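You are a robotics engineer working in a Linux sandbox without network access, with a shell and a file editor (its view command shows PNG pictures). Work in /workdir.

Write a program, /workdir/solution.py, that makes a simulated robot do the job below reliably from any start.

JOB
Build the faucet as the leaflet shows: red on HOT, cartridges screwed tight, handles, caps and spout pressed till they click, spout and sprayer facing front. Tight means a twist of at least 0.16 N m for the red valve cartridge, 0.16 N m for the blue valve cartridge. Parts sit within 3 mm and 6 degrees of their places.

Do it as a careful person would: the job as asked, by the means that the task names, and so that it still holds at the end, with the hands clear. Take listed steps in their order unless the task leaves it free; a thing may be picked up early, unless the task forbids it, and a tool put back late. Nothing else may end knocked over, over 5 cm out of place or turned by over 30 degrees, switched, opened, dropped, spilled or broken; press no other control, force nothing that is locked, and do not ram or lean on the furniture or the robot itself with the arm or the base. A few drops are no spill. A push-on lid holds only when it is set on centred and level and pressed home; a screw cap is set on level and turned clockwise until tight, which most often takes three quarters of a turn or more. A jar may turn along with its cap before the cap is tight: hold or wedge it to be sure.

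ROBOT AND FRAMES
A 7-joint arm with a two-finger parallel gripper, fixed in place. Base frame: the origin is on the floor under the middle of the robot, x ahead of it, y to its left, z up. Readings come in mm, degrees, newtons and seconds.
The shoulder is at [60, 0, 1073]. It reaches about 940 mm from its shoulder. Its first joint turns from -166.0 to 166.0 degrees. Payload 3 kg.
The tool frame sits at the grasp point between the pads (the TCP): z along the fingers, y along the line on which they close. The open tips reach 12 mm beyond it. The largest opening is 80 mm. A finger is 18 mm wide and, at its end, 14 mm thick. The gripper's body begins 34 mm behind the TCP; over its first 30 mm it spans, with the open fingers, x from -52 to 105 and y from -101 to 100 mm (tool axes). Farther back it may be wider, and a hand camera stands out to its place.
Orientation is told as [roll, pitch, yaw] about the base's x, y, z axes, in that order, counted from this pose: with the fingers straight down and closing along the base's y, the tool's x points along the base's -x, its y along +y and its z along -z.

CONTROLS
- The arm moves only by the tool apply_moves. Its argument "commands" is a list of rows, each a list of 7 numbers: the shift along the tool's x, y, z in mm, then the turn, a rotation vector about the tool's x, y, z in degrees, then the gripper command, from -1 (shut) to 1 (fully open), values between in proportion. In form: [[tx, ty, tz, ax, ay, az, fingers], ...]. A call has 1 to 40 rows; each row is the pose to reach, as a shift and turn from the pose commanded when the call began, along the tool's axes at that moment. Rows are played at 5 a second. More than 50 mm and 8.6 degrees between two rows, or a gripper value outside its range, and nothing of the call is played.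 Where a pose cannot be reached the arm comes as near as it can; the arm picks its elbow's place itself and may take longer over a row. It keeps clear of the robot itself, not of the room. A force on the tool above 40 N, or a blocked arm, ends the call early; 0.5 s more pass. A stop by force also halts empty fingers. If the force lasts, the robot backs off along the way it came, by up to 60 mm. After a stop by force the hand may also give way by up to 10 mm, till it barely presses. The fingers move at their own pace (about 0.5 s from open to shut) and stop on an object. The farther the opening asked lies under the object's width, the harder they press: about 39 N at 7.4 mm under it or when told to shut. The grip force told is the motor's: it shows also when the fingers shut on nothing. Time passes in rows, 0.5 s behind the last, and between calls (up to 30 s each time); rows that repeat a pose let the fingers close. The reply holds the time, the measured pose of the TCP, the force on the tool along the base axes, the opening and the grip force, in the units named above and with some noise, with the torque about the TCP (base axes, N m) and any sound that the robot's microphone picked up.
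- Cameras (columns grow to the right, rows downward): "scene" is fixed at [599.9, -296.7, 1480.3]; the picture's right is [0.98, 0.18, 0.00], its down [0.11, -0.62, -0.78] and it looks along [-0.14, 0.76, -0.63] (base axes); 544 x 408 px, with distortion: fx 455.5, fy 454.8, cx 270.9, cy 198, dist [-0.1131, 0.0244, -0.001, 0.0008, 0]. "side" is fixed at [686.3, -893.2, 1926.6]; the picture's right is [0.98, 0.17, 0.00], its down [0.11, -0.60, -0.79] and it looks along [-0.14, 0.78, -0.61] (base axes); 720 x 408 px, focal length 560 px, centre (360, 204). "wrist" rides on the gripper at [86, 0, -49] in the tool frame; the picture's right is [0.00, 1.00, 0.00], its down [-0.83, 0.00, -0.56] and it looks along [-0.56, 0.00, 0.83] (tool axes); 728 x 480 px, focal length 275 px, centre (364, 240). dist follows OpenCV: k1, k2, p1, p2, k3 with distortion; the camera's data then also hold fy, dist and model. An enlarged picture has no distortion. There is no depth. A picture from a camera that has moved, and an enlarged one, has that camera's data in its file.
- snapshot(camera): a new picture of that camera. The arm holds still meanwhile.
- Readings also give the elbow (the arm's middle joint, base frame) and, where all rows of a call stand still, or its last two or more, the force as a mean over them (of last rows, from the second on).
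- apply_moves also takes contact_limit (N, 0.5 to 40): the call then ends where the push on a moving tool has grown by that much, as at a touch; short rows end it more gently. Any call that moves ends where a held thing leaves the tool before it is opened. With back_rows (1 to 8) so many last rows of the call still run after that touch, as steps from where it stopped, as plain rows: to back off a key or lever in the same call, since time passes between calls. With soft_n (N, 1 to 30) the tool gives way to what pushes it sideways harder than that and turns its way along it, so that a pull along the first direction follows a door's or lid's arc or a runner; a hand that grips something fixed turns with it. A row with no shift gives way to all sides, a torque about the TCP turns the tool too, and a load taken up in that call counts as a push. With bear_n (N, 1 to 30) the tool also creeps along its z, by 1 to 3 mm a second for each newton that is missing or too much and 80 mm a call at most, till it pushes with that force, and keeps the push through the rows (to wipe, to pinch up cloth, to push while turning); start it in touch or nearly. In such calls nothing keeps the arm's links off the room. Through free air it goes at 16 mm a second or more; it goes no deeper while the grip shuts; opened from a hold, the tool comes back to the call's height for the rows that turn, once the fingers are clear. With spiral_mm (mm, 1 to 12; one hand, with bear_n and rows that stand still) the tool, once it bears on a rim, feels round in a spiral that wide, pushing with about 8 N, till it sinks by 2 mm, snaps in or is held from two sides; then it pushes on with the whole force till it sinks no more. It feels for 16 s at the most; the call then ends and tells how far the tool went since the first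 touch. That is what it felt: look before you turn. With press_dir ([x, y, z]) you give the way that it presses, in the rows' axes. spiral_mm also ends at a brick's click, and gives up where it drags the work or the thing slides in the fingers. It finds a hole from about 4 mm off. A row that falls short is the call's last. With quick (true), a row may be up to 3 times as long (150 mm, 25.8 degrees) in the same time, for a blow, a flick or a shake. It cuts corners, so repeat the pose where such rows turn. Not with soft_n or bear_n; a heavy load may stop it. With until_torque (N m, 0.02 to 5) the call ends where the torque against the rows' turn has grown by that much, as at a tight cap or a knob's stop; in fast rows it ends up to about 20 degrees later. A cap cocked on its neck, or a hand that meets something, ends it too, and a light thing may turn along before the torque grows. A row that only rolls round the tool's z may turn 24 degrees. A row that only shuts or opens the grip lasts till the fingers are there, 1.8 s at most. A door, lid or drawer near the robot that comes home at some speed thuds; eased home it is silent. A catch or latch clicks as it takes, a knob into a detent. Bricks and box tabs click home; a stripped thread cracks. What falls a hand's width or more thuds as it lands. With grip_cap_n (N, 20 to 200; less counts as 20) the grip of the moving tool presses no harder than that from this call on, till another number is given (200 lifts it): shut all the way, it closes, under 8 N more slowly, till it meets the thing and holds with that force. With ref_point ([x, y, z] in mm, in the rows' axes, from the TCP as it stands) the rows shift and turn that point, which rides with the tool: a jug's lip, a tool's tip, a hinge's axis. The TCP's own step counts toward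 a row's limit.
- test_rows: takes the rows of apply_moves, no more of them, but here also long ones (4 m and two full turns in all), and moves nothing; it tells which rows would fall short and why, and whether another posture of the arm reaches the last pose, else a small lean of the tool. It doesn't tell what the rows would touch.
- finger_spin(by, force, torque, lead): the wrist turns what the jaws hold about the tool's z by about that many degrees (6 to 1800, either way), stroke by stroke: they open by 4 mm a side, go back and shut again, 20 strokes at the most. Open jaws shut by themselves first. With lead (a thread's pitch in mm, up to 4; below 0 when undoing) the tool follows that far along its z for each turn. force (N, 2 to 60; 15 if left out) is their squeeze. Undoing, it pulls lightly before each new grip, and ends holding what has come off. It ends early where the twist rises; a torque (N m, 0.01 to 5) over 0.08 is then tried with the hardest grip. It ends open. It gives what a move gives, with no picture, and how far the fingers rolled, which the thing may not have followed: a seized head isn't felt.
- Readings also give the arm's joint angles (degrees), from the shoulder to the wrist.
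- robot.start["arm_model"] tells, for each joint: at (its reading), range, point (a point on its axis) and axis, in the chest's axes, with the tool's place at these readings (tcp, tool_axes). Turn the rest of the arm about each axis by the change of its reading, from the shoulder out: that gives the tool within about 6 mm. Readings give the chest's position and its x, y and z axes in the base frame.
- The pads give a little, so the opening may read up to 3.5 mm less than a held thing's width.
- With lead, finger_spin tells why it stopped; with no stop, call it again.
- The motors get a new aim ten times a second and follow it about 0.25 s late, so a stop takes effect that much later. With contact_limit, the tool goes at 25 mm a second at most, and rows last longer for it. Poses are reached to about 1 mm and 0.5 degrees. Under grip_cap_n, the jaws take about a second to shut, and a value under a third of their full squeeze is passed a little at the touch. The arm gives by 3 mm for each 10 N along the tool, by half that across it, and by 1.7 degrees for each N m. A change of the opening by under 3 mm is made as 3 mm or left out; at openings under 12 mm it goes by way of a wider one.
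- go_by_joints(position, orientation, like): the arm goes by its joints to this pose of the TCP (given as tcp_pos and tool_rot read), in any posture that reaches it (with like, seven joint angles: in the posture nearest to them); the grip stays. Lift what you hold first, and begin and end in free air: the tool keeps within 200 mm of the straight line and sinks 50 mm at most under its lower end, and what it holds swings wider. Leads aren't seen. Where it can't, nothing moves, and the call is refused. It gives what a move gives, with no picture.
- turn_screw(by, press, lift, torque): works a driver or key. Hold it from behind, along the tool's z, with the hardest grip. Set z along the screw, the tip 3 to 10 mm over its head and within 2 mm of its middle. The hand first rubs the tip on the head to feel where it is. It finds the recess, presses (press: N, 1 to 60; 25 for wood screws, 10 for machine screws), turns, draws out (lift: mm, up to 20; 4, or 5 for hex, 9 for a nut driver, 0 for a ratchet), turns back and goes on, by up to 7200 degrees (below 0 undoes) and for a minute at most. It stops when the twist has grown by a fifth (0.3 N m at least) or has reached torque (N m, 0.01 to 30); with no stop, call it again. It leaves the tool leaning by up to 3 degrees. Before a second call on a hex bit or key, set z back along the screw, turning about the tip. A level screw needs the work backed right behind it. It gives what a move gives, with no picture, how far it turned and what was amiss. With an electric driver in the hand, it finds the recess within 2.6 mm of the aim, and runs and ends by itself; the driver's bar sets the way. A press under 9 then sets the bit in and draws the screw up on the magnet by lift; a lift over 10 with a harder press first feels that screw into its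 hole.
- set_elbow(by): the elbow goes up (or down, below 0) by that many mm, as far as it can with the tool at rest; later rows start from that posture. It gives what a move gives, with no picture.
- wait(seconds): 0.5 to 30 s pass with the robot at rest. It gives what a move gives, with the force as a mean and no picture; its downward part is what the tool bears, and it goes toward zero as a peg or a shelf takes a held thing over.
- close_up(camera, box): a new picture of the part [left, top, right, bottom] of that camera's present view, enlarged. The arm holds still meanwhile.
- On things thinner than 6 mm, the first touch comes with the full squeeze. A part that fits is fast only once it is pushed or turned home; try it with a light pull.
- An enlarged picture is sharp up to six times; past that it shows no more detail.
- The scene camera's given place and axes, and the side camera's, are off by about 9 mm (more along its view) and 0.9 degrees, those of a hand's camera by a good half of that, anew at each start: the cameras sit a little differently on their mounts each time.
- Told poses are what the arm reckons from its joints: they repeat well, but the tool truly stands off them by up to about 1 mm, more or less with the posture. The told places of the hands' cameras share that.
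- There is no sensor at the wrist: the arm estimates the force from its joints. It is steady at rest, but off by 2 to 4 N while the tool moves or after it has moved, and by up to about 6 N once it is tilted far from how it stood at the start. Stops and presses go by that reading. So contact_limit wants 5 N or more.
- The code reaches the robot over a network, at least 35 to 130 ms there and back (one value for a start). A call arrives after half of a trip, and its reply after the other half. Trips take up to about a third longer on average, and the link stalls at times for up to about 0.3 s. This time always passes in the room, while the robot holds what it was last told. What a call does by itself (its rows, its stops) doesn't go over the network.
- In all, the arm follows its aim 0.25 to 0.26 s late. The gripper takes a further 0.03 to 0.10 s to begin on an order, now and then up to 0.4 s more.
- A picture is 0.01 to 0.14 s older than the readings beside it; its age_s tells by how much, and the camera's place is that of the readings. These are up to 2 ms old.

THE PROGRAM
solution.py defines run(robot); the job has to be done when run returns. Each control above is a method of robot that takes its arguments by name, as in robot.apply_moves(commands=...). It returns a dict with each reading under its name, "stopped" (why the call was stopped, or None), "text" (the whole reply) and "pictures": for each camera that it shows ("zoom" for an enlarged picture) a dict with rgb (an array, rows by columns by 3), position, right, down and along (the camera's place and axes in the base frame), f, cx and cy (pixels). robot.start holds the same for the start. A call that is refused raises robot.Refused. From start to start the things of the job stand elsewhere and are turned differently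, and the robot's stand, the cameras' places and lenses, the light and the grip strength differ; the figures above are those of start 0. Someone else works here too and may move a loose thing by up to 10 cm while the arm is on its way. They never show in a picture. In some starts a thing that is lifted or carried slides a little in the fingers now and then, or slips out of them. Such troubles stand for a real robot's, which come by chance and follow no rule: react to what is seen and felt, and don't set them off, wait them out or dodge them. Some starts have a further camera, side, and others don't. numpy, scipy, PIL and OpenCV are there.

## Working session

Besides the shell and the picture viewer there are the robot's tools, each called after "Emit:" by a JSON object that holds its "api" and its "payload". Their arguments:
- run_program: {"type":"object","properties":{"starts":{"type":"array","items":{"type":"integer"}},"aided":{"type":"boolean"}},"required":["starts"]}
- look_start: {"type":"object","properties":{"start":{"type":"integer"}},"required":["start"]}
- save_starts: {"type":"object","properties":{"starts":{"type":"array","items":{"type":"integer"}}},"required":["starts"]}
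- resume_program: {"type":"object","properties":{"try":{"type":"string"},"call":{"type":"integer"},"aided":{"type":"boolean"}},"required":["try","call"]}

Start 0 reads:
clock: 0.0
tcp_pos: [251.0, 366.4, 1015.5]
tool_rot: [0.0, 0.0, 0.0]
contact_force: [0.0, 0.0, 0.0]
torque: [0.0, 0.0, 0.0]
grip_width: 80.0
finger_force: 0.2
joint angles: [61.5, -19.2, 1.0, 147.9, 0.4, 51.2, 62.1]
elbow: [46.0, -22.0, 1399.0]
chest position: [-0.0, 0.2, 1073.2]
chest axes: [[1.0, 0.0, 0.0], [0.0, 1.0, 0.0], [0.0, 0.0, 1.0]]
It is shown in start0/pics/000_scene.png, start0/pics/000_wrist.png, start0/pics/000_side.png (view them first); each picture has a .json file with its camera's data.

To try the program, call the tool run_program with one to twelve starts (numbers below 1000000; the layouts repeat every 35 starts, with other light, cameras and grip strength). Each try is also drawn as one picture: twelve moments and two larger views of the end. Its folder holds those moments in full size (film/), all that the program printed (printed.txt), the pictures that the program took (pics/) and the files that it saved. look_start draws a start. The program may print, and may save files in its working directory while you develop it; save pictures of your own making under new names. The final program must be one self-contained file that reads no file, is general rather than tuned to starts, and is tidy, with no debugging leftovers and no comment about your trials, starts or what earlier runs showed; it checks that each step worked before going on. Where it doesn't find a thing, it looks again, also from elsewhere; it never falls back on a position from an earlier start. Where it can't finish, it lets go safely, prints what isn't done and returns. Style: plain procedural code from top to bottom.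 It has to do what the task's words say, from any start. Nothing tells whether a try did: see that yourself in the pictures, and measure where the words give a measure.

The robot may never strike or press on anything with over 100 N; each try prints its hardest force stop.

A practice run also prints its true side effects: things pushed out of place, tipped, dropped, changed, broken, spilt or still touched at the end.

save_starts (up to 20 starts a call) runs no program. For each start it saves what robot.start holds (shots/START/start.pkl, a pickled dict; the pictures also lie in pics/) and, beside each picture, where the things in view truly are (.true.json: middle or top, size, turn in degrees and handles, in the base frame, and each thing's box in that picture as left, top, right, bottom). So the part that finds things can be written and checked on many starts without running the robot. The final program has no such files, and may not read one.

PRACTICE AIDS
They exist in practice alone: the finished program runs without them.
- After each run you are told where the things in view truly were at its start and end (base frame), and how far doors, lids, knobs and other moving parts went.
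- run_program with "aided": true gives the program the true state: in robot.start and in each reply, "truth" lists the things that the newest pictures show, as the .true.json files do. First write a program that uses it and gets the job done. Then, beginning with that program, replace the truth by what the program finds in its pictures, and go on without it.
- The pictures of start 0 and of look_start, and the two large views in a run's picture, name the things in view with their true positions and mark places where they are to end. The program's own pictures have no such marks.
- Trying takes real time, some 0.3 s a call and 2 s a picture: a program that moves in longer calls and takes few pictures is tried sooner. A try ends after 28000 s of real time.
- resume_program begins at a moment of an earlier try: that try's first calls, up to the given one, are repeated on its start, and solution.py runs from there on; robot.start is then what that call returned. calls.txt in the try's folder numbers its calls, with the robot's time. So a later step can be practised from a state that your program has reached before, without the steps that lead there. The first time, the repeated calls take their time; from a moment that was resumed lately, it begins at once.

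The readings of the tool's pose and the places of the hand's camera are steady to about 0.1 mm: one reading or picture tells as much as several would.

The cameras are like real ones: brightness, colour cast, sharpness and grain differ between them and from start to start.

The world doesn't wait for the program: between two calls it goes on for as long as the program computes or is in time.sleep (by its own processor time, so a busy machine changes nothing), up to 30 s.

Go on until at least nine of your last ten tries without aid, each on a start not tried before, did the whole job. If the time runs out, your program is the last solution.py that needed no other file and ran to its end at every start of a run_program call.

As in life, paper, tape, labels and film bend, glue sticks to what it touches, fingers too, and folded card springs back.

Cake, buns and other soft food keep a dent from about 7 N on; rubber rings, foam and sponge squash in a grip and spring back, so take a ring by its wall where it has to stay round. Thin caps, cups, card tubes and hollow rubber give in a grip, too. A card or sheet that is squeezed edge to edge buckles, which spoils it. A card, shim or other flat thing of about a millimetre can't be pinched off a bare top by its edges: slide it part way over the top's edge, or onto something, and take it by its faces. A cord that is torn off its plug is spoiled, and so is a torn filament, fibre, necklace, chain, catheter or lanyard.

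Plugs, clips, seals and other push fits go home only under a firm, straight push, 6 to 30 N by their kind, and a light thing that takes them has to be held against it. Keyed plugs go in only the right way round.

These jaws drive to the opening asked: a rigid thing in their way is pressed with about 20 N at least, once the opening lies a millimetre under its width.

```bash
cd /workdir; ls -laR . | head -50; for f in start0/pics/*.json; do echo $f; cat $f; echo; done; nproc; free -g; python3 -c "import cv2, numpy, scipy; print(cv2.__version__, numpy.__version__, scipy.__version__)"
```

```text
.:
total 16
drwxr-xr-x  4 agent agent 4096 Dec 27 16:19 .
drwxr-xr-x 22 root  root  4096 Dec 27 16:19 ..
drwxr-xr-x  2 agent agent 4096 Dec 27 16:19 pics
drwxr-xr-x  3 agent agent 4096 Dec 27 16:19 start0

./pics:
total 8
drwxr-xr-x 2 agent agent 4096 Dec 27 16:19 .
drwxr-xr-x 4 agent agent 4096 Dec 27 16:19 ..

./start0:
total 12
drwxr-xr-x 3 agent agent 4096 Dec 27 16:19 .
drwxr-xr-x 4 agent agent 4096 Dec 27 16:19 ..
drwxr-xr-x 2 agent agent 4096 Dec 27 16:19 pics

./start0/pics:
total 1320
drwxr-xr-x 2 agent agent   4096 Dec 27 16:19 .
drwxr-xr-x 3 agent agent   4096 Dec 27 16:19 ..
-rw-r--r-- 1 agent agent    271 Jan  1  1970 000_scene.json
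-rw-r--r-- 1 agent agent 318312 Jan  1  1970 000_scene.png
-rw-r--r-- 1 agent agent    195 Jan  1  1970 000_side.json
-rw-r--r-- 1 agent agent 444450 Jan  1  1970 000_side.png
-rw-r--r-- 1 agent agent    194 Jan  1  1970 000_wrist.json
-rw-r--r-- 1 agent agent 563355 Jan  1  1970 000_wrist.png
start0/pics/000_scene.json
{"position": [599.9, -296.7, 1480.3], "right": [0.984, 0.178, 0.0], "down": [0.1123, -0.621, -0.7757], "along": [-0.1381, 0.7633, -0.6311], "f": 455.5, "cx": 270.9, "cy": 198.0, "fy": 454.8, "dist": [-0.1131, 0.0244, -0.001, 0.0008, 0], "model": "radial", "age_s": 0.038}
start0/pics/000_side.json
{"position": [686.3, -893.2, 1926.6], "right": [0.9847, 0.1745, 0.0], "down": [0.1066, -0.6012, -0.7919], "along": [-0.1382, 0.7798, -0.6106], "f": 560.5, "cx": 360.0, "cy": 204.0, "age_s": 0.02}
start0/pics/000_wrist.json
{"position": [165.2, 366.8, 1064.7], "right": [-0.0009, 1.0, 0.0021], "down": [0.8267, -0.0004, 0.5627], "along": [0.5627, 0.0022, -0.8267], "f": 274.6, "cx": 364.0, "cy": 240.0, "age_s": 0.027}
2
               total        used        free      shared  buff/cache   available
Mem:               3           0           3           0           0           3
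Swap:              0           0           0
4.12.0 2.3.5 1.16.1
```

View /workdir/start0/pics/000_scene.png

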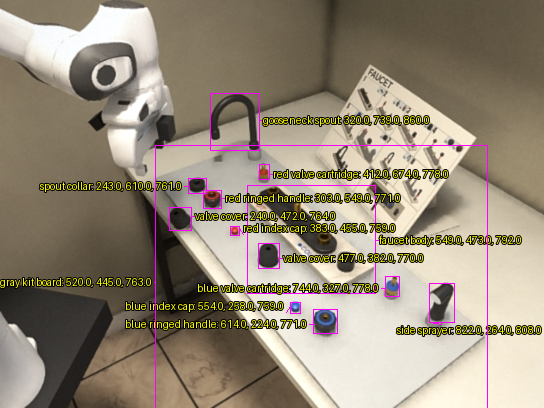

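View /workdir/start0/pics/000_wrist.png

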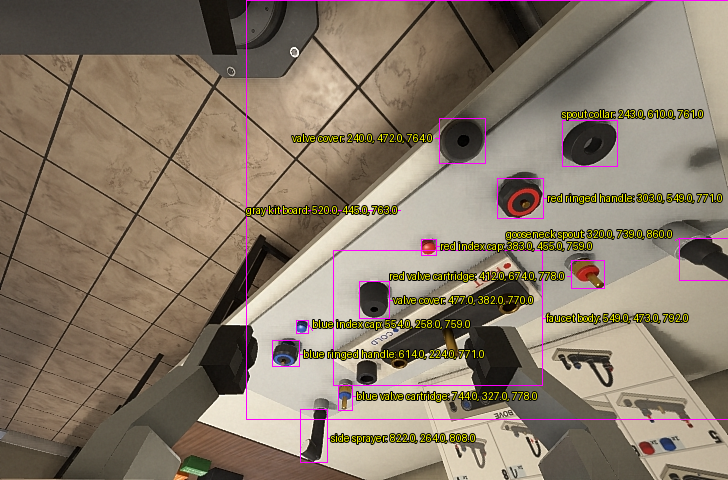

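View /workdir/start0/pics/000_side.png

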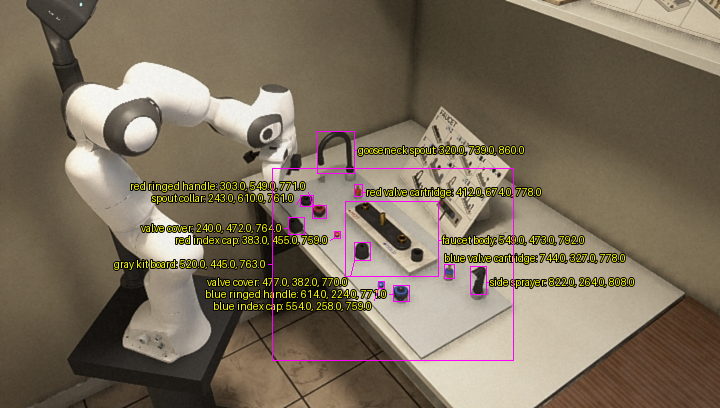

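Emit:
{"api": "save_starts", "payload": {"starts": [0,1,2,3,4,5,6,7,8,9,10,11,12,13,14,15,16,17,18,19]}}

```text
shots/0: start.pkl, pics/000_scene.true.json, pics/000_wrist.true.json, pics/000_side.true.json
shots/1: start.pkl, pics/000_scene.true.json, pics/000_wrist.true.json, pics/000_side.true.json
shots/2: start.pkl, pics/000_scene.true.json, pics/000_wrist.true.json, pics/000_side.true.json
shots/3: start.pkl, pics/000_scene.true.json, pics/000_wrist.true.json, pics/000_side.true.json
shots/4: start.pkl, pics/000_scene.true.json, pics/000_wrist.true.json, pics/000_side.true.json
shots/5: start.pkl, pics/000_scene.true.json, pics/000_wrist.true.json, pics/000_side.true.json
shots/6: start.pkl, pics/000_scene.true.json, pics/000_wrist.true.json, pics/000_side.true.json
shots/7: start.pkl, pics/000_scene.true.json, pics/000_wrist.true.json, pics/000_side.true.json
shots/8: start.pkl, pics/000_scene.true.json, pics/000_wrist.true.json, pics/000_side.true.json
shots/9: start.pkl, pics/000_scene.true.json, pics/000_wrist.true.json, pics/000_side.true.json
shots/10: start.pkl, pics/000_scene.true.json, pics/000_wrist.true.json, pics/000_side.true.json
shots/11: start.pkl, pics/000_scene.true.json, pics/000_wrist.true.json, pics/000_side.true.json
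shots/12: start.pkl, pics/000_scene.true.json, pics/000_wrist.true.json, pics/000_side.true.json
shots/13: start.pkl, pics/000_scene.true.json, pics/000_wrist.true.json, pics/000_side.true.json
shots/14: start.pkl, pics/000_scene.true.json, pics/000_wrist.true.json, pics/000_side.true.json
shots/15: start.pkl, pics/000_scene.true.json, pics/000_wrist.true.json, pics/000_side.true.json
shots/16: start.pkl, pics/000_scene.true.json, pics/000_wrist.true.json, pics/000_side.true.json
shots/17: start.pkl, pics/000_scene.true.json, pics/000_wrist.true.json, pics/000_side.true.json
shots/18: start.pkl, pics/000_scene.true.json, pics/000_wrist.true.json, pics/000_side.true.json
shots/19: start.pkl, pics/000_scene.true.json, pics/000_wrist.true.json, pics/000_side.true.json
```

```bash
cd /workdir; ls shots/0 shots/0/pics; cat shots/0/pics/000_scene.true.json; echo; python3 -c "
import pickle
d=pickle.load(open('shots/0/start.pkl','rb'))
for k,v in d.items():
    if k=='pictures':
        for c,p in v.items(): print(c,{a:(b if a!='rgb' else b.shape) for a,b in p.items()})
    else: print(k,':',v)
"
```

```text
shots/0:
pics
start.pkl

shots/0/pics:
000_scene.json
000_scene.png
000_scene.true.json
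000_side.json
000_side.png
000_side.true.json
000_wrist.json
000_wrist.png
000_wrist.true.json
{"time_s": 0.0, "things": [{"name": "faucet body", "centre": [549.0, 473.0, 792.0], "size": [350.0, 110.0, 80.0], "yaw": -46.0, "tilt": 0, "foot_top_z": [752.0, 832.0], "box": [247, 185, 375, 293]}, {"name": "valve cover", "centre": [240.0, 472.0, 764.0], "size": [44.0, 42.0, 36.0], "yaw": 133.0, "tilt": 20, "foot_top_z": [740.0, 788.0], "box": [169, 207, 191, 230]}, {"name": "valve cover", "centre": [477.0, 382.0, 770.0], "size": [44.0, 42.0, 36.0], "yaw": -149.0, "tilt": 0, "foot_top_z": [752.0, 788.0], "box": [258, 243, 279, 268]}, {"name": "spout collar", "centre": [243.0, 610.0, 761.0], "size": [44.0, 44.0, 18.0], "yaw": 36.0, "tilt": 0, "foot_top_z": [752.0, 770.0], "box": [188, 178, 206, 193]}, {"name": "side sprayer", "centre": [822.0, 264.0, 808.0], "size": [30.0, 46.0, 113.0], "yaw": -46.0, "tilt": 0, "foot_top_z": [752.0, 865.0], "box": [429, 283, 454, 322]}, {"name": "red valve cartridge", "centre": [412.0, 674.0, 778.0], "size": [28.0, 28.0, 53.0], "yaw": -46.0, "tilt": 0, "foot_top_z": [752.0, 805.0], "box": [259, 164, 269, 179]}, {"name": "red ringed handle", "centre": [303.0, 549.0, 771.0], "size": [44.0, 44.0, 39.0], "yaw": -46.0, "tilt": 0, "foot_top_z": [752.0, 791.0], "box": [203, 190, 221, 208]}, {"name": "red index cap", "centre": [383.0, 455.0, 759.0], "size": [19.0, 19.0, 14.0], "yaw": 20.0, "tilt": 0, "foot_top_z": [752.0, 766.0], "box": [230, 226, 239, 235]}, {"name": "blue valve cartridge", "centre": [744.0, 327.0, 778.0], "size": [28.0, 28.0, 53.0], "yaw": -46.0, "tilt": 0, "foot_top_z": [752.0, 805.0], "box": [385, 276, 399, 296]}, {"name": "blue ringed handle", "centre": [614.0, 224.0, 771.0], "size": [44.0, 44.0, 39.0], "yaw": -46.0, "tilt": 0, "foot_top_z":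 [752.0, 791.0], "box": [313, 309, 337, 333]}, {"name": "blue index cap", "centre": [554.0, 258.0, 759.0], "size": [19.0, 19.0, 14.0], "yaw": -126.0, "tilt": 0, "foot_top_z": [752.0, 766.0], "box": [290, 302, 300, 313]}, {"name": "gooseneck spout", "centre": [320.0, 739.0, 860.0], "size": [30.0, 144.0, 220.0], "yaw": -46.0, "tilt": 3, "foot_top_z": [747.0, 973.0], "box": [210, 93, 259, 150]}, {"name": "gray kit board", "centre": [520.0, 445.0, 763.0], "size": [840.0, 330.0, 46.0], "yaw": -46.0, "tilt": 0, "foot_top_z": [740.0, 786.0], "box": [155, 145, 487, 416]}]}
stopped : None
text : clock: 0.0
tcp_pos: [251.0, 366.4, 1015.5]
tool_rot: [0.0, 0.0, 0.0]
contact_force: [0.0, 0.0, 0.0]
torque: [0.0, 0.0, 0.0]
grip_width: 80.0
finger_force: 0.2
joint angles: [61.5, -19.2, 1.0, 147.9, 0.4, 51.2, 62.1]
elbow: [46.0, -22.0, 1399.0]
chest position: [-0.0, 0.2, 1073.2]
chest axes: [[1.0, 0.0, 0.0], [0.0, 1.0, 0.0], [0.0, 0.0, 1.0]]
clock : 0.0
tcp_pos : [251.0, 366.4, 1015.5]
tool_rot : [0.0, 0.0, 0.0]
contact_force : [0.0, 0.0, 0.0]
torque : [0.0, 0.0, 0.0]
grip_width : 80.0
finger_force : 0.2
joint angles : [61.5, -19.2, 1.0, 147.9, 0.4, 51.2, 62.1]
elbow : [46.0, -22.0, 1399.0]
chest position : [-0.0, 0.2, 1073.2]
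chest axes : [[1.0, 0.0, 0.0], [0.0, 1.0, 0.0], [0.0, 0.0, 1.0]]
scene {'position': array([ 599.9, -296.7, 1480.3]), 'right': array([0.984, 0.178, 0.   ]), 'down': array([ 0.1123, -0.621 , -0.7757]), 'along': array([-0.1381,  0.7633, -0.6311]), 'f': 455.5, 'cx': 270.9, 'cy': 198.0, 'fy': 454.8, 'dist': array([-0.1131,  0.0244, -0.001 ,  0.0008,  0.    ]), 'model': 'radial', 'age_s': 0.038, 'rgb': (408, 544, 3)}
wrist {'position': array([ 165.2,  366.8, 1064.7]), 'right': array([-9.0e-04,  1.0e+00,  2.1e-03]), 'down': array([ 8.267e-01, -4.000e-04,  5.627e-01]), 'along': array([ 0.5627,  0.0022, -0.8267]), 'f': 274.6, 'cx': 364.0, 'cy': 240.0, 'age_s': 0.027, 'rgb': (480, 728, 3)}
side {'position': array([ 686.3, -893.2, 1926.6]), 'right': array([0.9847, 0.1745, 0.    ]), 'down': array([ 0.1066, -0.6012, -0.7919]), 'along': array([-0.1382,  0.7798, -0.6106]), 'f': 560.5, 'cx': 360.0, 'cy': 204.0, 'age_s': 0.02, 'rgb': (408, 720, 3)}
arm_model : {'at': [61.45, -19.21, 1.0, 147.94, 0.44, 51.22, 62.13], 'range': [[-164.0, 164.0], [-99.0, 99.0], [-164.0, 164.0], [6.0, 174.0], [-164.0, 164.0], [-33.0, 179.0], [-209.0, 119.0]], 'point': [[60.0, 0.0, 0.0], [60.0, 0.0, 0.0], [10.3, -91.3, 298.4], [46.3, -22.2, 325.5], [209.9, 288.5, 149.7], [209.9, 288.5, 149.7], [251.1, 366.4, 42.7]], 'axis': [[0.0, 0.0, 1.0], [-0.8784, 0.4779, 0.0], [-0.1572, -0.289, 0.9443], [-0.8862, 0.4634, -0.0057], [0.3647, 0.6896, -0.6256], [-0.8839, 0.4676, 0.0002], [0.0002, 0.0009, -1.0]], 'slides': [False, False, False, False, False, False, False], 'tcp': [251.1, 366.5, -57.3], 'tool_axes': [[-1.0, 0.0002, -0.0002], [0.0002, 1.0, 0.0009], [0.0002, 0.0009, -1.0]]}
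```

Emit:
{"api": "save_starts", "payload": {"starts": [20,21,22,23,24,25,26,27,28,29,30,31,32,33,34]}}

```text
shots/20: start.pkl, pics/000_scene.true.json, pics/000_wrist.true.json, pics/000_side.true.json
shots/21: start.pkl, pics/000_scene.true.json, pics/000_wrist.true.json, pics/000_side.true.json
shots/22: start.pkl, pics/000_scene.true.json, pics/000_wrist.true.json, pics/000_side.true.json
shots/23: start.pkl, pics/000_scene.true.json, pics/000_wrist.true.json, pics/000_side.true.json
shots/24: start.pkl, pics/000_scene.true.json, pics/000_wrist.true.json, pics/000_side.true.json
shots/25: start.pkl, pics/000_scene.true.json, pics/000_wrist.true.json, pics/000_side.true.json
shots/26: start.pkl, pics/000_scene.true.json, pics/000_wrist.true.json, pics/000_side.true.json
shots/27: start.pkl, pics/000_scene.true.json, pics/000_wrist.true.json, pics/000_side.true.json
shots/28: start.pkl, pics/000_scene.true.json, pics/000_wrist.true.json, pics/000_side.true.json
shots/29: start.pkl, pics/000_scene.true.json, pics/000_wrist.true.json, pics/000_side.true.json
shots/30: start.pkl, pics/000_scene.true.json, pics/000_wrist.true.json, pics/000_side.true.json
shots/31: start.pkl, pics/000_scene.true.json, pics/000_wrist.true.json, pics/000_side.true.json
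shots/32: start.pkl, pics/000_scene.true.json, pics/000_wrist.true.json, pics/000_side.true.json
shots/33: start.pkl, pics/000_scene.true.json, pics/000_wrist.true.json, pics/000_side.true.json
shots/34: start.pkl, pics/000_scene.true.json, pics/000_wrist.true.json, pics/000_side.true.json
```

```bash
cd /workdir; mkdir -p dev; cat > dev/summ.py <<'E'
import json,glob,pickle,numpy as np
for s in range(35):
    d=pickle.load(open(f'shots/{s}/start.pkl','rb'))
    T={}
    for f in glob.glob(f'shots/{s}/pics/*.true.json'):
        for t in json.load(open(f))['things']:
            T[(t['name'],tuple(t['centre']))]=t
    b=[t for t in T.values() if t['name']=='faucet body'][0]
    a=np.radians(b['yaw']); R=np.array([[np.cos(a),np.sin(a)],[-np.sin(a),np.cos(a)]])
    print(s,'tcp',d['tcp_pos'],d['tool_rot'],list(d['pictures']),'body',b['centre'],b['yaw'],b['size'], 'sh',d['chest position'])
    for t in sorted(T.values(),key=lambda t:t['name']):
        if t is b: continue
        l=R@(np.array(t['centre'][:2])-b['centre'][:2])
        print('     %-22s %6.0f %6.0f z%4.0f  %s yaw %5.0f tilt %3.0f  r=%.0f'%(t['name'],l[0],l[1],t['centre'][2]-b['foot_top_z'][0],t['size'],(t['yaw']-b['yaw']+180)%360-180,t['tilt'],np.hypot(t['centre'][0]-60,t['centre'][1])))
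E
python3 dev/summ.py > dev/summ.txt; grep tcp dev/summ.txt; head -80 dev/summ.txt
```

```text
0 tcp [251.0, 366.4, 1015.5] [0.0, 0.0, 0.0] ['scene', 'wrist', 'side'] body [549.0, 473.0, 792.0] -46.0 [350.0, 110.0, 80.0] sh [-0.0, 0.2, 1073.2]
1 tcp [426.9, -274.9, 1014.8] [0.1, 0.0, 0.0] ['scene', 'wrist', 'side'] body [453.0, -356.0, 792.0] -137.0 [350.0, 110.0, 80.0] sh [-0.2, -0.1, 1073.2]
2 tcp [35.6, 476.8, 1082.1] [-0.1, 0.0, 0.0] ['scene', 'wrist', 'side'] body [394.0, 472.0, 792.0] -46.0 [350.0, 110.0, 80.0] sh [0.1, 0.0, 1073.2]
3 tcp [463.7, 216.1, 1096.7] [0.0, 0.0, 0.0] ['scene', 'wrist', 'side'] body [446.0, 626.0, 792.0] -44.0 [350.0, 110.0, 80.0] sh [-0.0, -0.1, 1073.0]
4 tcp [435.4, 213.0, 1053.5] [-0.1, 0.1, 0.1] ['scene', 'wrist', 'side'] body [670.0, 60.0, 792.0] -90.0 [350.0, 110.0, 80.0] sh [0.1, -0.1, 1073.1]
5 tcp [504.3, -35.3, 1101.0] [0.0, -0.1, 0.0] ['scene', 'wrist', 'side'] body [575.0, 48.0, 792.0] -90.0 [350.0, 110.0, 80.0] sh [0.0, 0.0, 1073.1]
6 tcp [398.9, 98.0, 1100.3] [0.1, 0.0, 0.1] ['scene', 'wrist', 'side'] body [531.0, 484.0, 792.0] -45.0 [350.0, 110.0, 80.0] sh [0.0, -0.2, 1073.0]
7 tcp [154.9, 483.0, 1002.3] [0.0, 0.0, 0.0] ['scene', 'wrist', 'side'] body [521.0, 623.0, 792.0] 131.0 [350.0, 110.0, 80.0] sh [0.1, 0.0, 1072.9]
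8 tcp [453.2, -171.8, 1081.6] [0.0, 0.1, 0.0] ['scene', 'wrist', 'side'] body [719.0, -91.0, 792.0] -88.0 [350.0, 110.0, 80.0] sh [-0.1, -0.2, 1073.1]
9 tcp [473.7, -76.7, 1025.6] [0.0, 0.1, 0.0] ['scene', 'wrist', 'side'] body [614.0, -439.0, 792.0] 33.0 [350.0, 110.0, 80.0] sh [-0.1, 0.2, 1073.1]
10 tcp [375.6, 307.2, 1039.3] [0.1, 0.0, 0.0] ['scene', 'wrist', 'side'] body [550.0, 568.0, 792.0] 136.0 [350.0, 110.0, 80.0] sh [-0.0, -0.0, 1073.0]
11 tcp [436.1, -49.3, 1088.3] [0.1, 0.0, -0.1] ['scene', 'wrist', 'side'] body [672.0, 50.0, 792.0] -89.0 [350.0, 110.0, 80.0] sh [0.2, -0.0, 1072.9]
12 tcp [125.6, 536.6, 1028.8] [0.1, -0.1, 0.1] ['scene', 'wrist', 'side'] body [351.0, 512.0, 792.0] -45.0 [350.0, 110.0, 80.0] sh [0.0, -0.1, 1073.0]
13 tcp [509.5, 175.0, 1050.4] [0.0, 0.0, 0.0] ['scene', 'wrist', 'side'] body [664.0, 43.0, 792.0] 109.0 [350.0, 110.0, 80.0] sh [-0.1, 0.0, 1072.8]
14 tcp [31.0, 521.3, 1046.6] [0.1, -0.2, 0.3] ['scene', 'wrist', 'side'] body [509.0, 445.0, 792.0] -45.0 [350.0, 110.0, 80.0] sh [-0.0, 0.0, 1072.9]
15 tcp [121.7, 425.5, 1109.2] [0.0, 0.0, 0.1] ['scene', 'wrist', 'side'] body [597.0, 548.0, 792.0] -43.0 [350.0, 110.0, 80.0] sh [0.2, 0.0, 1073.1]
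16 tcp [352.0, 435.6, 1061.8] [0.0, 0.0, 0.0] ['scene', 'wrist', 'side'] body [497.0, 416.0, 792.0] -45.0 [350.0, 110.0, 80.0] sh [0.1, -0.2, 1072.9]
17 tcp [361.8, 323.1, 1098.1] [0.1, 0.0, 0.0] ['scene', 'wrist', 'side'] body [468.0, 540.0, 792.0] -45.0 [350.0, 110.0, 80.0] sh [0.1, -0.0, 1073.0]
18 tcp [299.7, -318.9, 1108.8] [0.1, 0.0, -0.1] ['scene', 'wrist', 'side'] body [714.0, -11.0, 792.0] -91.0 [350.0, 110.0, 80.0] sh [-0.0, -0.1, 1073.1]
19 tcp [301.9, -470.9, 1028.5] [0.0, 0.1, 0.0] ['scene', 'wrist', 'side'] body [416.0, -500.0, 792.0] -142.0 [350.0, 110.0, 80.0] sh [0.0, -0.1, 1073.0]
20 tcp [398.1, -242.6, 1068.2] [0.1, 0.1, -0.1] ['scene', 'wrist', 'side'] body [615.0, -122.0, 792.0] -95.0 [350.0, 110.0, 80.0] sh [-0.1, -0.2, 1073.0]
21 tcp [449.4, -182.8, 1063.9] [0.0, 0.0, -0.1] ['scene', 'wrist', 'side'] body [599.0, -408.0, 792.0] -136.0 [350.0, 110.0, 80.0] sh [0.0, -0.2, 1073.0]
22 tcp [441.1, -135.5, 1096.6] [0.0, 0.0, 0.0] ['scene', 'wrist', 'side'] body [697.0, -425.0, 792.0] 43.0 [350.0, 110.0, 80.0] sh [0.2, 0.0, 1073.0]
23 tcp [374.7, 376.9, 1023.3] [0.0, 0.0, 0.0] ['scene', 'wrist', 'side'] body [496.0, 435.0, 792.0] -45.0 [350.0, 110.0, 80.0] sh [-0.1, -0.0, 1072.9]
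24 tcp [346.5, -152.8, 1037.3] [0.0, 0.0, 0.0] ['scene', 'wrist', 'side'] body [598.0, -383.0, 792.0] -151.0 [350.0, 110.0, 80.0] sh [0.1, -0.1, 1073.1]
25 tcp [437.2, 210.7, 1001.2] [0.0, 0.0, 0.0] ['scene', 'wrist', 'side'] body [420.0, 521.0, 792.0] -45.0 [350.0, 110.0, 80.0] sh [0.1, -0.1, 1072.9]
26 tcp [-49.4, 380.7, 1059.6] [0.1, 0.0, -0.1] ['scene', 'wrist', 'side'] body [390.0, 517.0, 792.0] 70.0 [350.0, 110.0, 80.0] sh [-0.0, -0.1, 1073.0]
27 tcp [522.6, 51.5, 1064.5] [0.0, -0.1, -0.1] ['scene', 'wrist', 'side'] body [594.0, -116.0, 792.0] 88.0 [350.0, 110.0, 80.0] sh [0.1, 0.0, 1073.1]
28 tcp [-83.9, 381.8, 1073.9] [0.0, 0.0, 0.0] ['scene', 'wrist', 'side'] body [382.0, 555.0, 792.0] -45.0 [350.0, 110.0, 80.0] sh [0.1, 0.1, 1072.9]
29 tcp [410.0, 282.6, 1104.4] [0.0, 0.0, -0.1] ['scene', 'wrist', 'side'] body [413.0, 465.0, 792.0] 145.0 [350.0, 110.0, 80.0] sh [-0.1, -0.1, 1073.0]
30 tcp [187.9, 355.0, 1082.2] [-0.1, 0.0, 0.1] ['scene', 'wrist', 'side'] body [402.0, 479.0, 792.0] -45.0 [350.0, 110.0, 80.0] sh [-0.0, -0.1, 1073.1]
31 tcp [384.6, 42.6, 1090.0] [0.0, 0.0, 0.0] ['scene', 'wrist', 'side'] body [413.0, 470.0, 792.0] -47.0 [350.0, 110.0, 80.0] sh [-0.2, -0.1, 1072.9]
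32 tcp [373.8, 309.1, 1049.4] [-0.1, 0.0, 0.0] ['scene', 'wrist', 'side'] body [540.0, 478.0, 792.0] -46.0 [350.0, 110.0, 80.0] sh [0.1, -0.2, 1073.0]
33 tcp [248.1, 318.0, 1003.8] [0.0, 0.0, 0.0] ['scene', 'wrist', 'side'] body [591.0, 523.0, 792.0] -42.0 [350.0, 110.0, 80.0] sh [-0.1, -0.2, 1072.8]
34 tcp [182.5, -414.2, 1086.7] [0.1, 0.0, -0.1] ['scene', 'wrist', 'side'] body [497.0, -361.0, 792.0] 50.0 [350.0, 110.0, 80.0] sh [-0.1, 0.0, 1073.0]
0 tcp [251.0, 366.4, 1015.5] [0.0, 0.0, 0.0] ['scene', 'wrist', 'side'] body [549.0, 473.0, 792.0] -46.0 [350.0, 110.0, 80.0] sh [-0.0, 0.2, 1073.2]
     blue index cap            158   -146 z   7  [19.0, 19.0, 14.0] yaw   -80 tilt   0  r=557
     blue ringed handle        224   -126 z  19  [44.0, 44.0, 39.0] yaw     0 tilt   0  r=598
     blue valve cartridge      240     39 z  26  [28.0, 28.0, 53.0] yaw     0 tilt   0  r=758
     gooseneck spout          -350     20 z 108  [30.0, 144.0, 220.0] yaw     0 tilt   3  r=783
     gray kit board             -0    -40 z  11  [840.0, 330.0, 46.0] yaw     0 tilt   0  r=640
     red index cap            -102   -132 z   7  [19.0, 19.0, 14.0] yaw    66 tilt   0  r=558
     red ringed handle        -226   -124 z  19  [44.0, 44.0, 39.0] yaw     0 tilt   0  r=600
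     red valve cartridge      -240     41 z  26  [28.0, 28.0, 53.0] yaw     0 tilt   0  r=760
     side sprayer              340     51 z  56  [30.0, 46.0, 113.0] yaw     0 tilt   0  r=806
     spout collar             -311   -125 z   9  [44.0, 44.0, 18.0] yaw    82 tilt   0  r=637
     valve cover              -214   -223 z  12  [44.0, 42.0, 36.0] yaw   179 tilt  20  r=505
     valve cover                15   -115 z  18  [44.0, 42.0, 36.0] yaw  -103 tilt   0  r=566
1 tcp [426.9, -274.9, 1014.8] [0.1, 0.0, 0.0] ['scene', 'wrist', 'side'] body [453.0, -356.0, 792.0] -137.0 [350.0, 110.0, 80.0] sh [-0.2, -0.1, 1073.2]
     blue index cap            140   -112 z   7  [19.0, 19.0, 14.0] yaw   124 tilt   0  r=427
     blue ringed handle        225   -125 z  19  [44.0, 44.0, 39.0] yaw     0 tilt   0  r=442
     blue valve cartridge      240     40 z  26  [28.0, 28.0, 53.0] yaw     0 tilt   0  r=601
     faucet leaflet             96    298 z 121  [420.0, 193.0, 265.0] yaw     7 tilt   0  r=828
     gooseneck spout          -351     18 z 108  [30.0, 144.0, 220.0] yaw     0 tilt   3  r=675
     gray kit board             -0    -40 z  11  [840.0, 330.0, 46.0] yaw     0 tilt   0  r=491
     red index cap            -119   -125 z   7  [19.0, 19.0, 14.0] yaw     0 tilt   0  r=435
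     red ringed handle        -225   -125 z  19  [44.0, 44.0, 39.0] yaw     0 tilt   0  r=485
     red valve cartridge      -222     23 z  15  [28.0, 28.0, 53.0] yaw   -29 tilt  84  r=613
     side sprayer              340     52 z  56  [30.0, 46.0, 113.0] yaw     0 tilt   0  r=651
     spout collar             -171    102 z   9  [44.0, 44.0, 18.0] yaw   -19 tilt   0  r=667
     valve cover               -35   -180 z  18  [44.0, 42.0, 36.0] yaw   -91 tilt   0  r=358
     valve cover               316   -165 z  18  [44.0, 42.0, 36.0] yaw   148 tilt   0  r=454
2 tcp [35.6, 476.8, 1082.1] [-0.1, 0.0, 0.0] ['scene', 'wrist', 'side'] body [394.0, 472.0, 792.0] -46.0 [350.0, 110.0, 80.0] sh [0.1, 0.0, 1073.2]
     blue index cap            122   -124 z   7  [19.0, 19.0, 14.0] yaw     0 tilt   0  r=444
     blue ringed handle        226   -124 z  19  [44.0, 44.0, 39.0] yaw     0 tilt   0  r=460
     blue valve cartridge      240     42 z  26  [28.0, 28.0, 53.0] yaw     0 tilt   0  r=624
     gooseneck spout          -350     17 z 108  [30.0, 144.0, 220.0] yaw     0 tilt   3  r=743
     red index cap            -153   -124 z   7  [19.0, 19.0, 14.0] yaw     5 tilt   0  r=515
     red ringed handle        -223   -126 z  19  [44.0, 44.0, 39.0] yaw     0 tilt   0  r=552
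     red valve cartridge      -240     38 z  26  [28.0, 28.0, 53.0] yaw     0 tilt   0  r=699
     side sprayer              340     54 z  56  [30.0, 46.0, 113.0] yaw     0 tilt   0  r=664
     spout collar              -94    119 z   9  [44.0, 44.0, 18.0] yaw    37 tilt   0  r=716
     valve cover              -280    138 z  13  [44.0, 42.0, 36.0] yaw    52 tilt  24  r=805
     valve cover                37     98 z  18  [44.0, 42.0, 36.0] yaw  -159 tilt   0  r=669
3 tcp [463.7, 216.1, 1096.7] [0.0, 0.0, 0.0] ['scene', 'wrist', 'side'] body [446.0, 626.0, 792.0] -44.0 [350.0, 110.0, 80.0] sh [-0.0, -0.1, 1073.0]
     blue index cap            144   -205 z   7  [19.0, 19.0, 14.0] yaw     2 tilt   0  r=513
     blue ringed handle        249   -203 z  19  [44.0, 44.0, 39.0] yaw     2 tilt   0  r=523
     blue valve cartridge      260    -37 z  26  [28.0, 28.0, 53.0] yaw     2 tilt   0  r=689
     gooseneck spout          -330    -74 z 108  [30.0, 144.0, 220.0] yaw     1 tilt   3  r=808
     red index cap            -151   -231 z   7  [19.0, 19.0, 14.0] yaw   -19 tilt   0  r=577
     red ringed handle        -201   -215 z  19  [44.0, 44.0, 39.0] yaw     2 tilt   0  r=618
     red valve cartridge      -221    -51 z  26  [28.0, 28.0, 53.0] yaw     2 tilt   0  r=767
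     side sprayer              359    -22 z  56  [30.0, 46.0, 113.0] yaw     2 tilt   0  r=725
     spout collar             -183   -300 z   7  [44.0, 44.0, 18.0] yaw   128 tilt  32  r=539
     valve cover              -350   -196 z  18  [44.0, 42.0, 36.0] yaw   -23 tilt   0  r=728
     valve cover               285   -274 z  18  [44.0, 42.0, 36.0] yaw   -39 tilt   0  r=463
4 tcp [435.4, 213.0, 1053.5] [-0.1, 0.1, 0.1] ['scene', 'wrist', 'side'] body [670.0, 60.0, 792.0] -90.0 [350.0, 110.0, 80.0] sh [0.1, -0.1, 1073.1]
     blue index cap            119   -125 z   7  [19.0, 19.0, 14.0] yaw     0 tilt   0  r=489
     blue ringed handle        224   -125 z  19  [44.0, 44.0, 39.0] yaw     0 tilt   0  r=512
     blue valve cartridge      240     39 z  26  [28.0, 28.0, 53.0] yaw     0 tilt   0  r=673
     gooseneck spout          -351     21 z 108  [30.0, 144.0, 220.0] yaw    -1 tilt   3  r=753
     gray kit board             -1    -40 z  11  [840.0, 330.0, 46.0] yaw     0 tilt   0  r=573
     red index cap            -139   -139 z   7  [19.0, 19.0, 14.0] yaw   155 tilt   0  r=511
     red ringed handle        -245   -127 z  19  [44.0, 44.0, 39.0] yaw   171 tilt   0  r=571
     red valve cartridge      -240     41 z  26  [28.0, 28.0, 53.0] yaw     0 tilt   0  r=717
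     side sprayer              340     51 z  56  [30.0, 46.0, 113.0] yaw     0 tilt   0  r=718
     spout collar               38   -140 z   9  [44.0, 44.0, 18.0] yaw  -177 tilt   0  r=471
     valve cover              -328   -117 z  18  [44.0, 42.0, 36.0] yaw   -86 tilt   0  r=627
     valve cover               106    100 z  18  [44.0, 42.0, 36.0] yaw   155 tilt   0  r=711
5 tcp [504.3, -35.3, 1101.0] [0.0, -0.1, 0.0] ['scene', 'wrist', 'side'] body [575.0, 48.0, 792.0] -90.0 [350.0, 110.0, 80.0] sh [0.0, 0.0, 1073.1]
     blue index cap            121   -124 z   7  [19.0, 19.0, 14.0] yaw     0 tilt   0  r=398
     blue ringed handle        226   -124 z  19  [44.0, 44.0, 39.0] yaw     0 tilt   0  r=430
     blue valve cartridge      240     41 z  26  [28.0, 28.0, 53.0] yaw     0 tilt   0  r=588
     gooseneck spout          -350     17 z 108  [30.0, 144.0, 220.0] yaw     0 tilt   3  r=664
     gray kit board             -0    -40 z  11  [840.0, 330.0, 46.0] yaw     0 tilt   0  r=477
     red index cap            -150   -127 z   7  [19.0, 19.0, 14.0] yaw  -164 tilt   0  r=436
     red ringed handle        -224   -126 z  19  [44.0, 44.0, 39.0] yaw     0 tilt   0  r=475
     red valve cartridge      -240     39 z  26  [28.0, 28.0, 53.0] yaw     0 tilt   0  r=624
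     side sprayer              340     54 z  56  [30.0, 46.0, 113.0] yaw     0 tilt   0  r=640
     spout collar             -200   -193 z   9  [44.0, 44.0, 18.0] yaw    30 tilt   0  r=406
     valve cover              -414     22 z  18  [44.0, 42.0, 36.0] yaw   -71 tilt   0  r=708
     valve cover               312   -162 z  18  [44.0, 42.0, 36.0] yaw  -138 tilt   0  r=441
6 tcp [398.9, 98.0, 1100.3] [0.1, 0.0, 0.1] ['scene', 'wrist', 'side'] body [531.0, 484.0, 792.0] -45.0 [350.0, 110.0, 80.0] sh [0.0, -0.2, 1073.0]
     blue index cap            120   -125 z   7  [19.0, 19.0, 14.0] yaw     0 tilt   0  r=561
     blue ringed handle        218   -111 z  19  [44.0, 44.0, 39.0] yaw  -155 tilt   0  r=602
```

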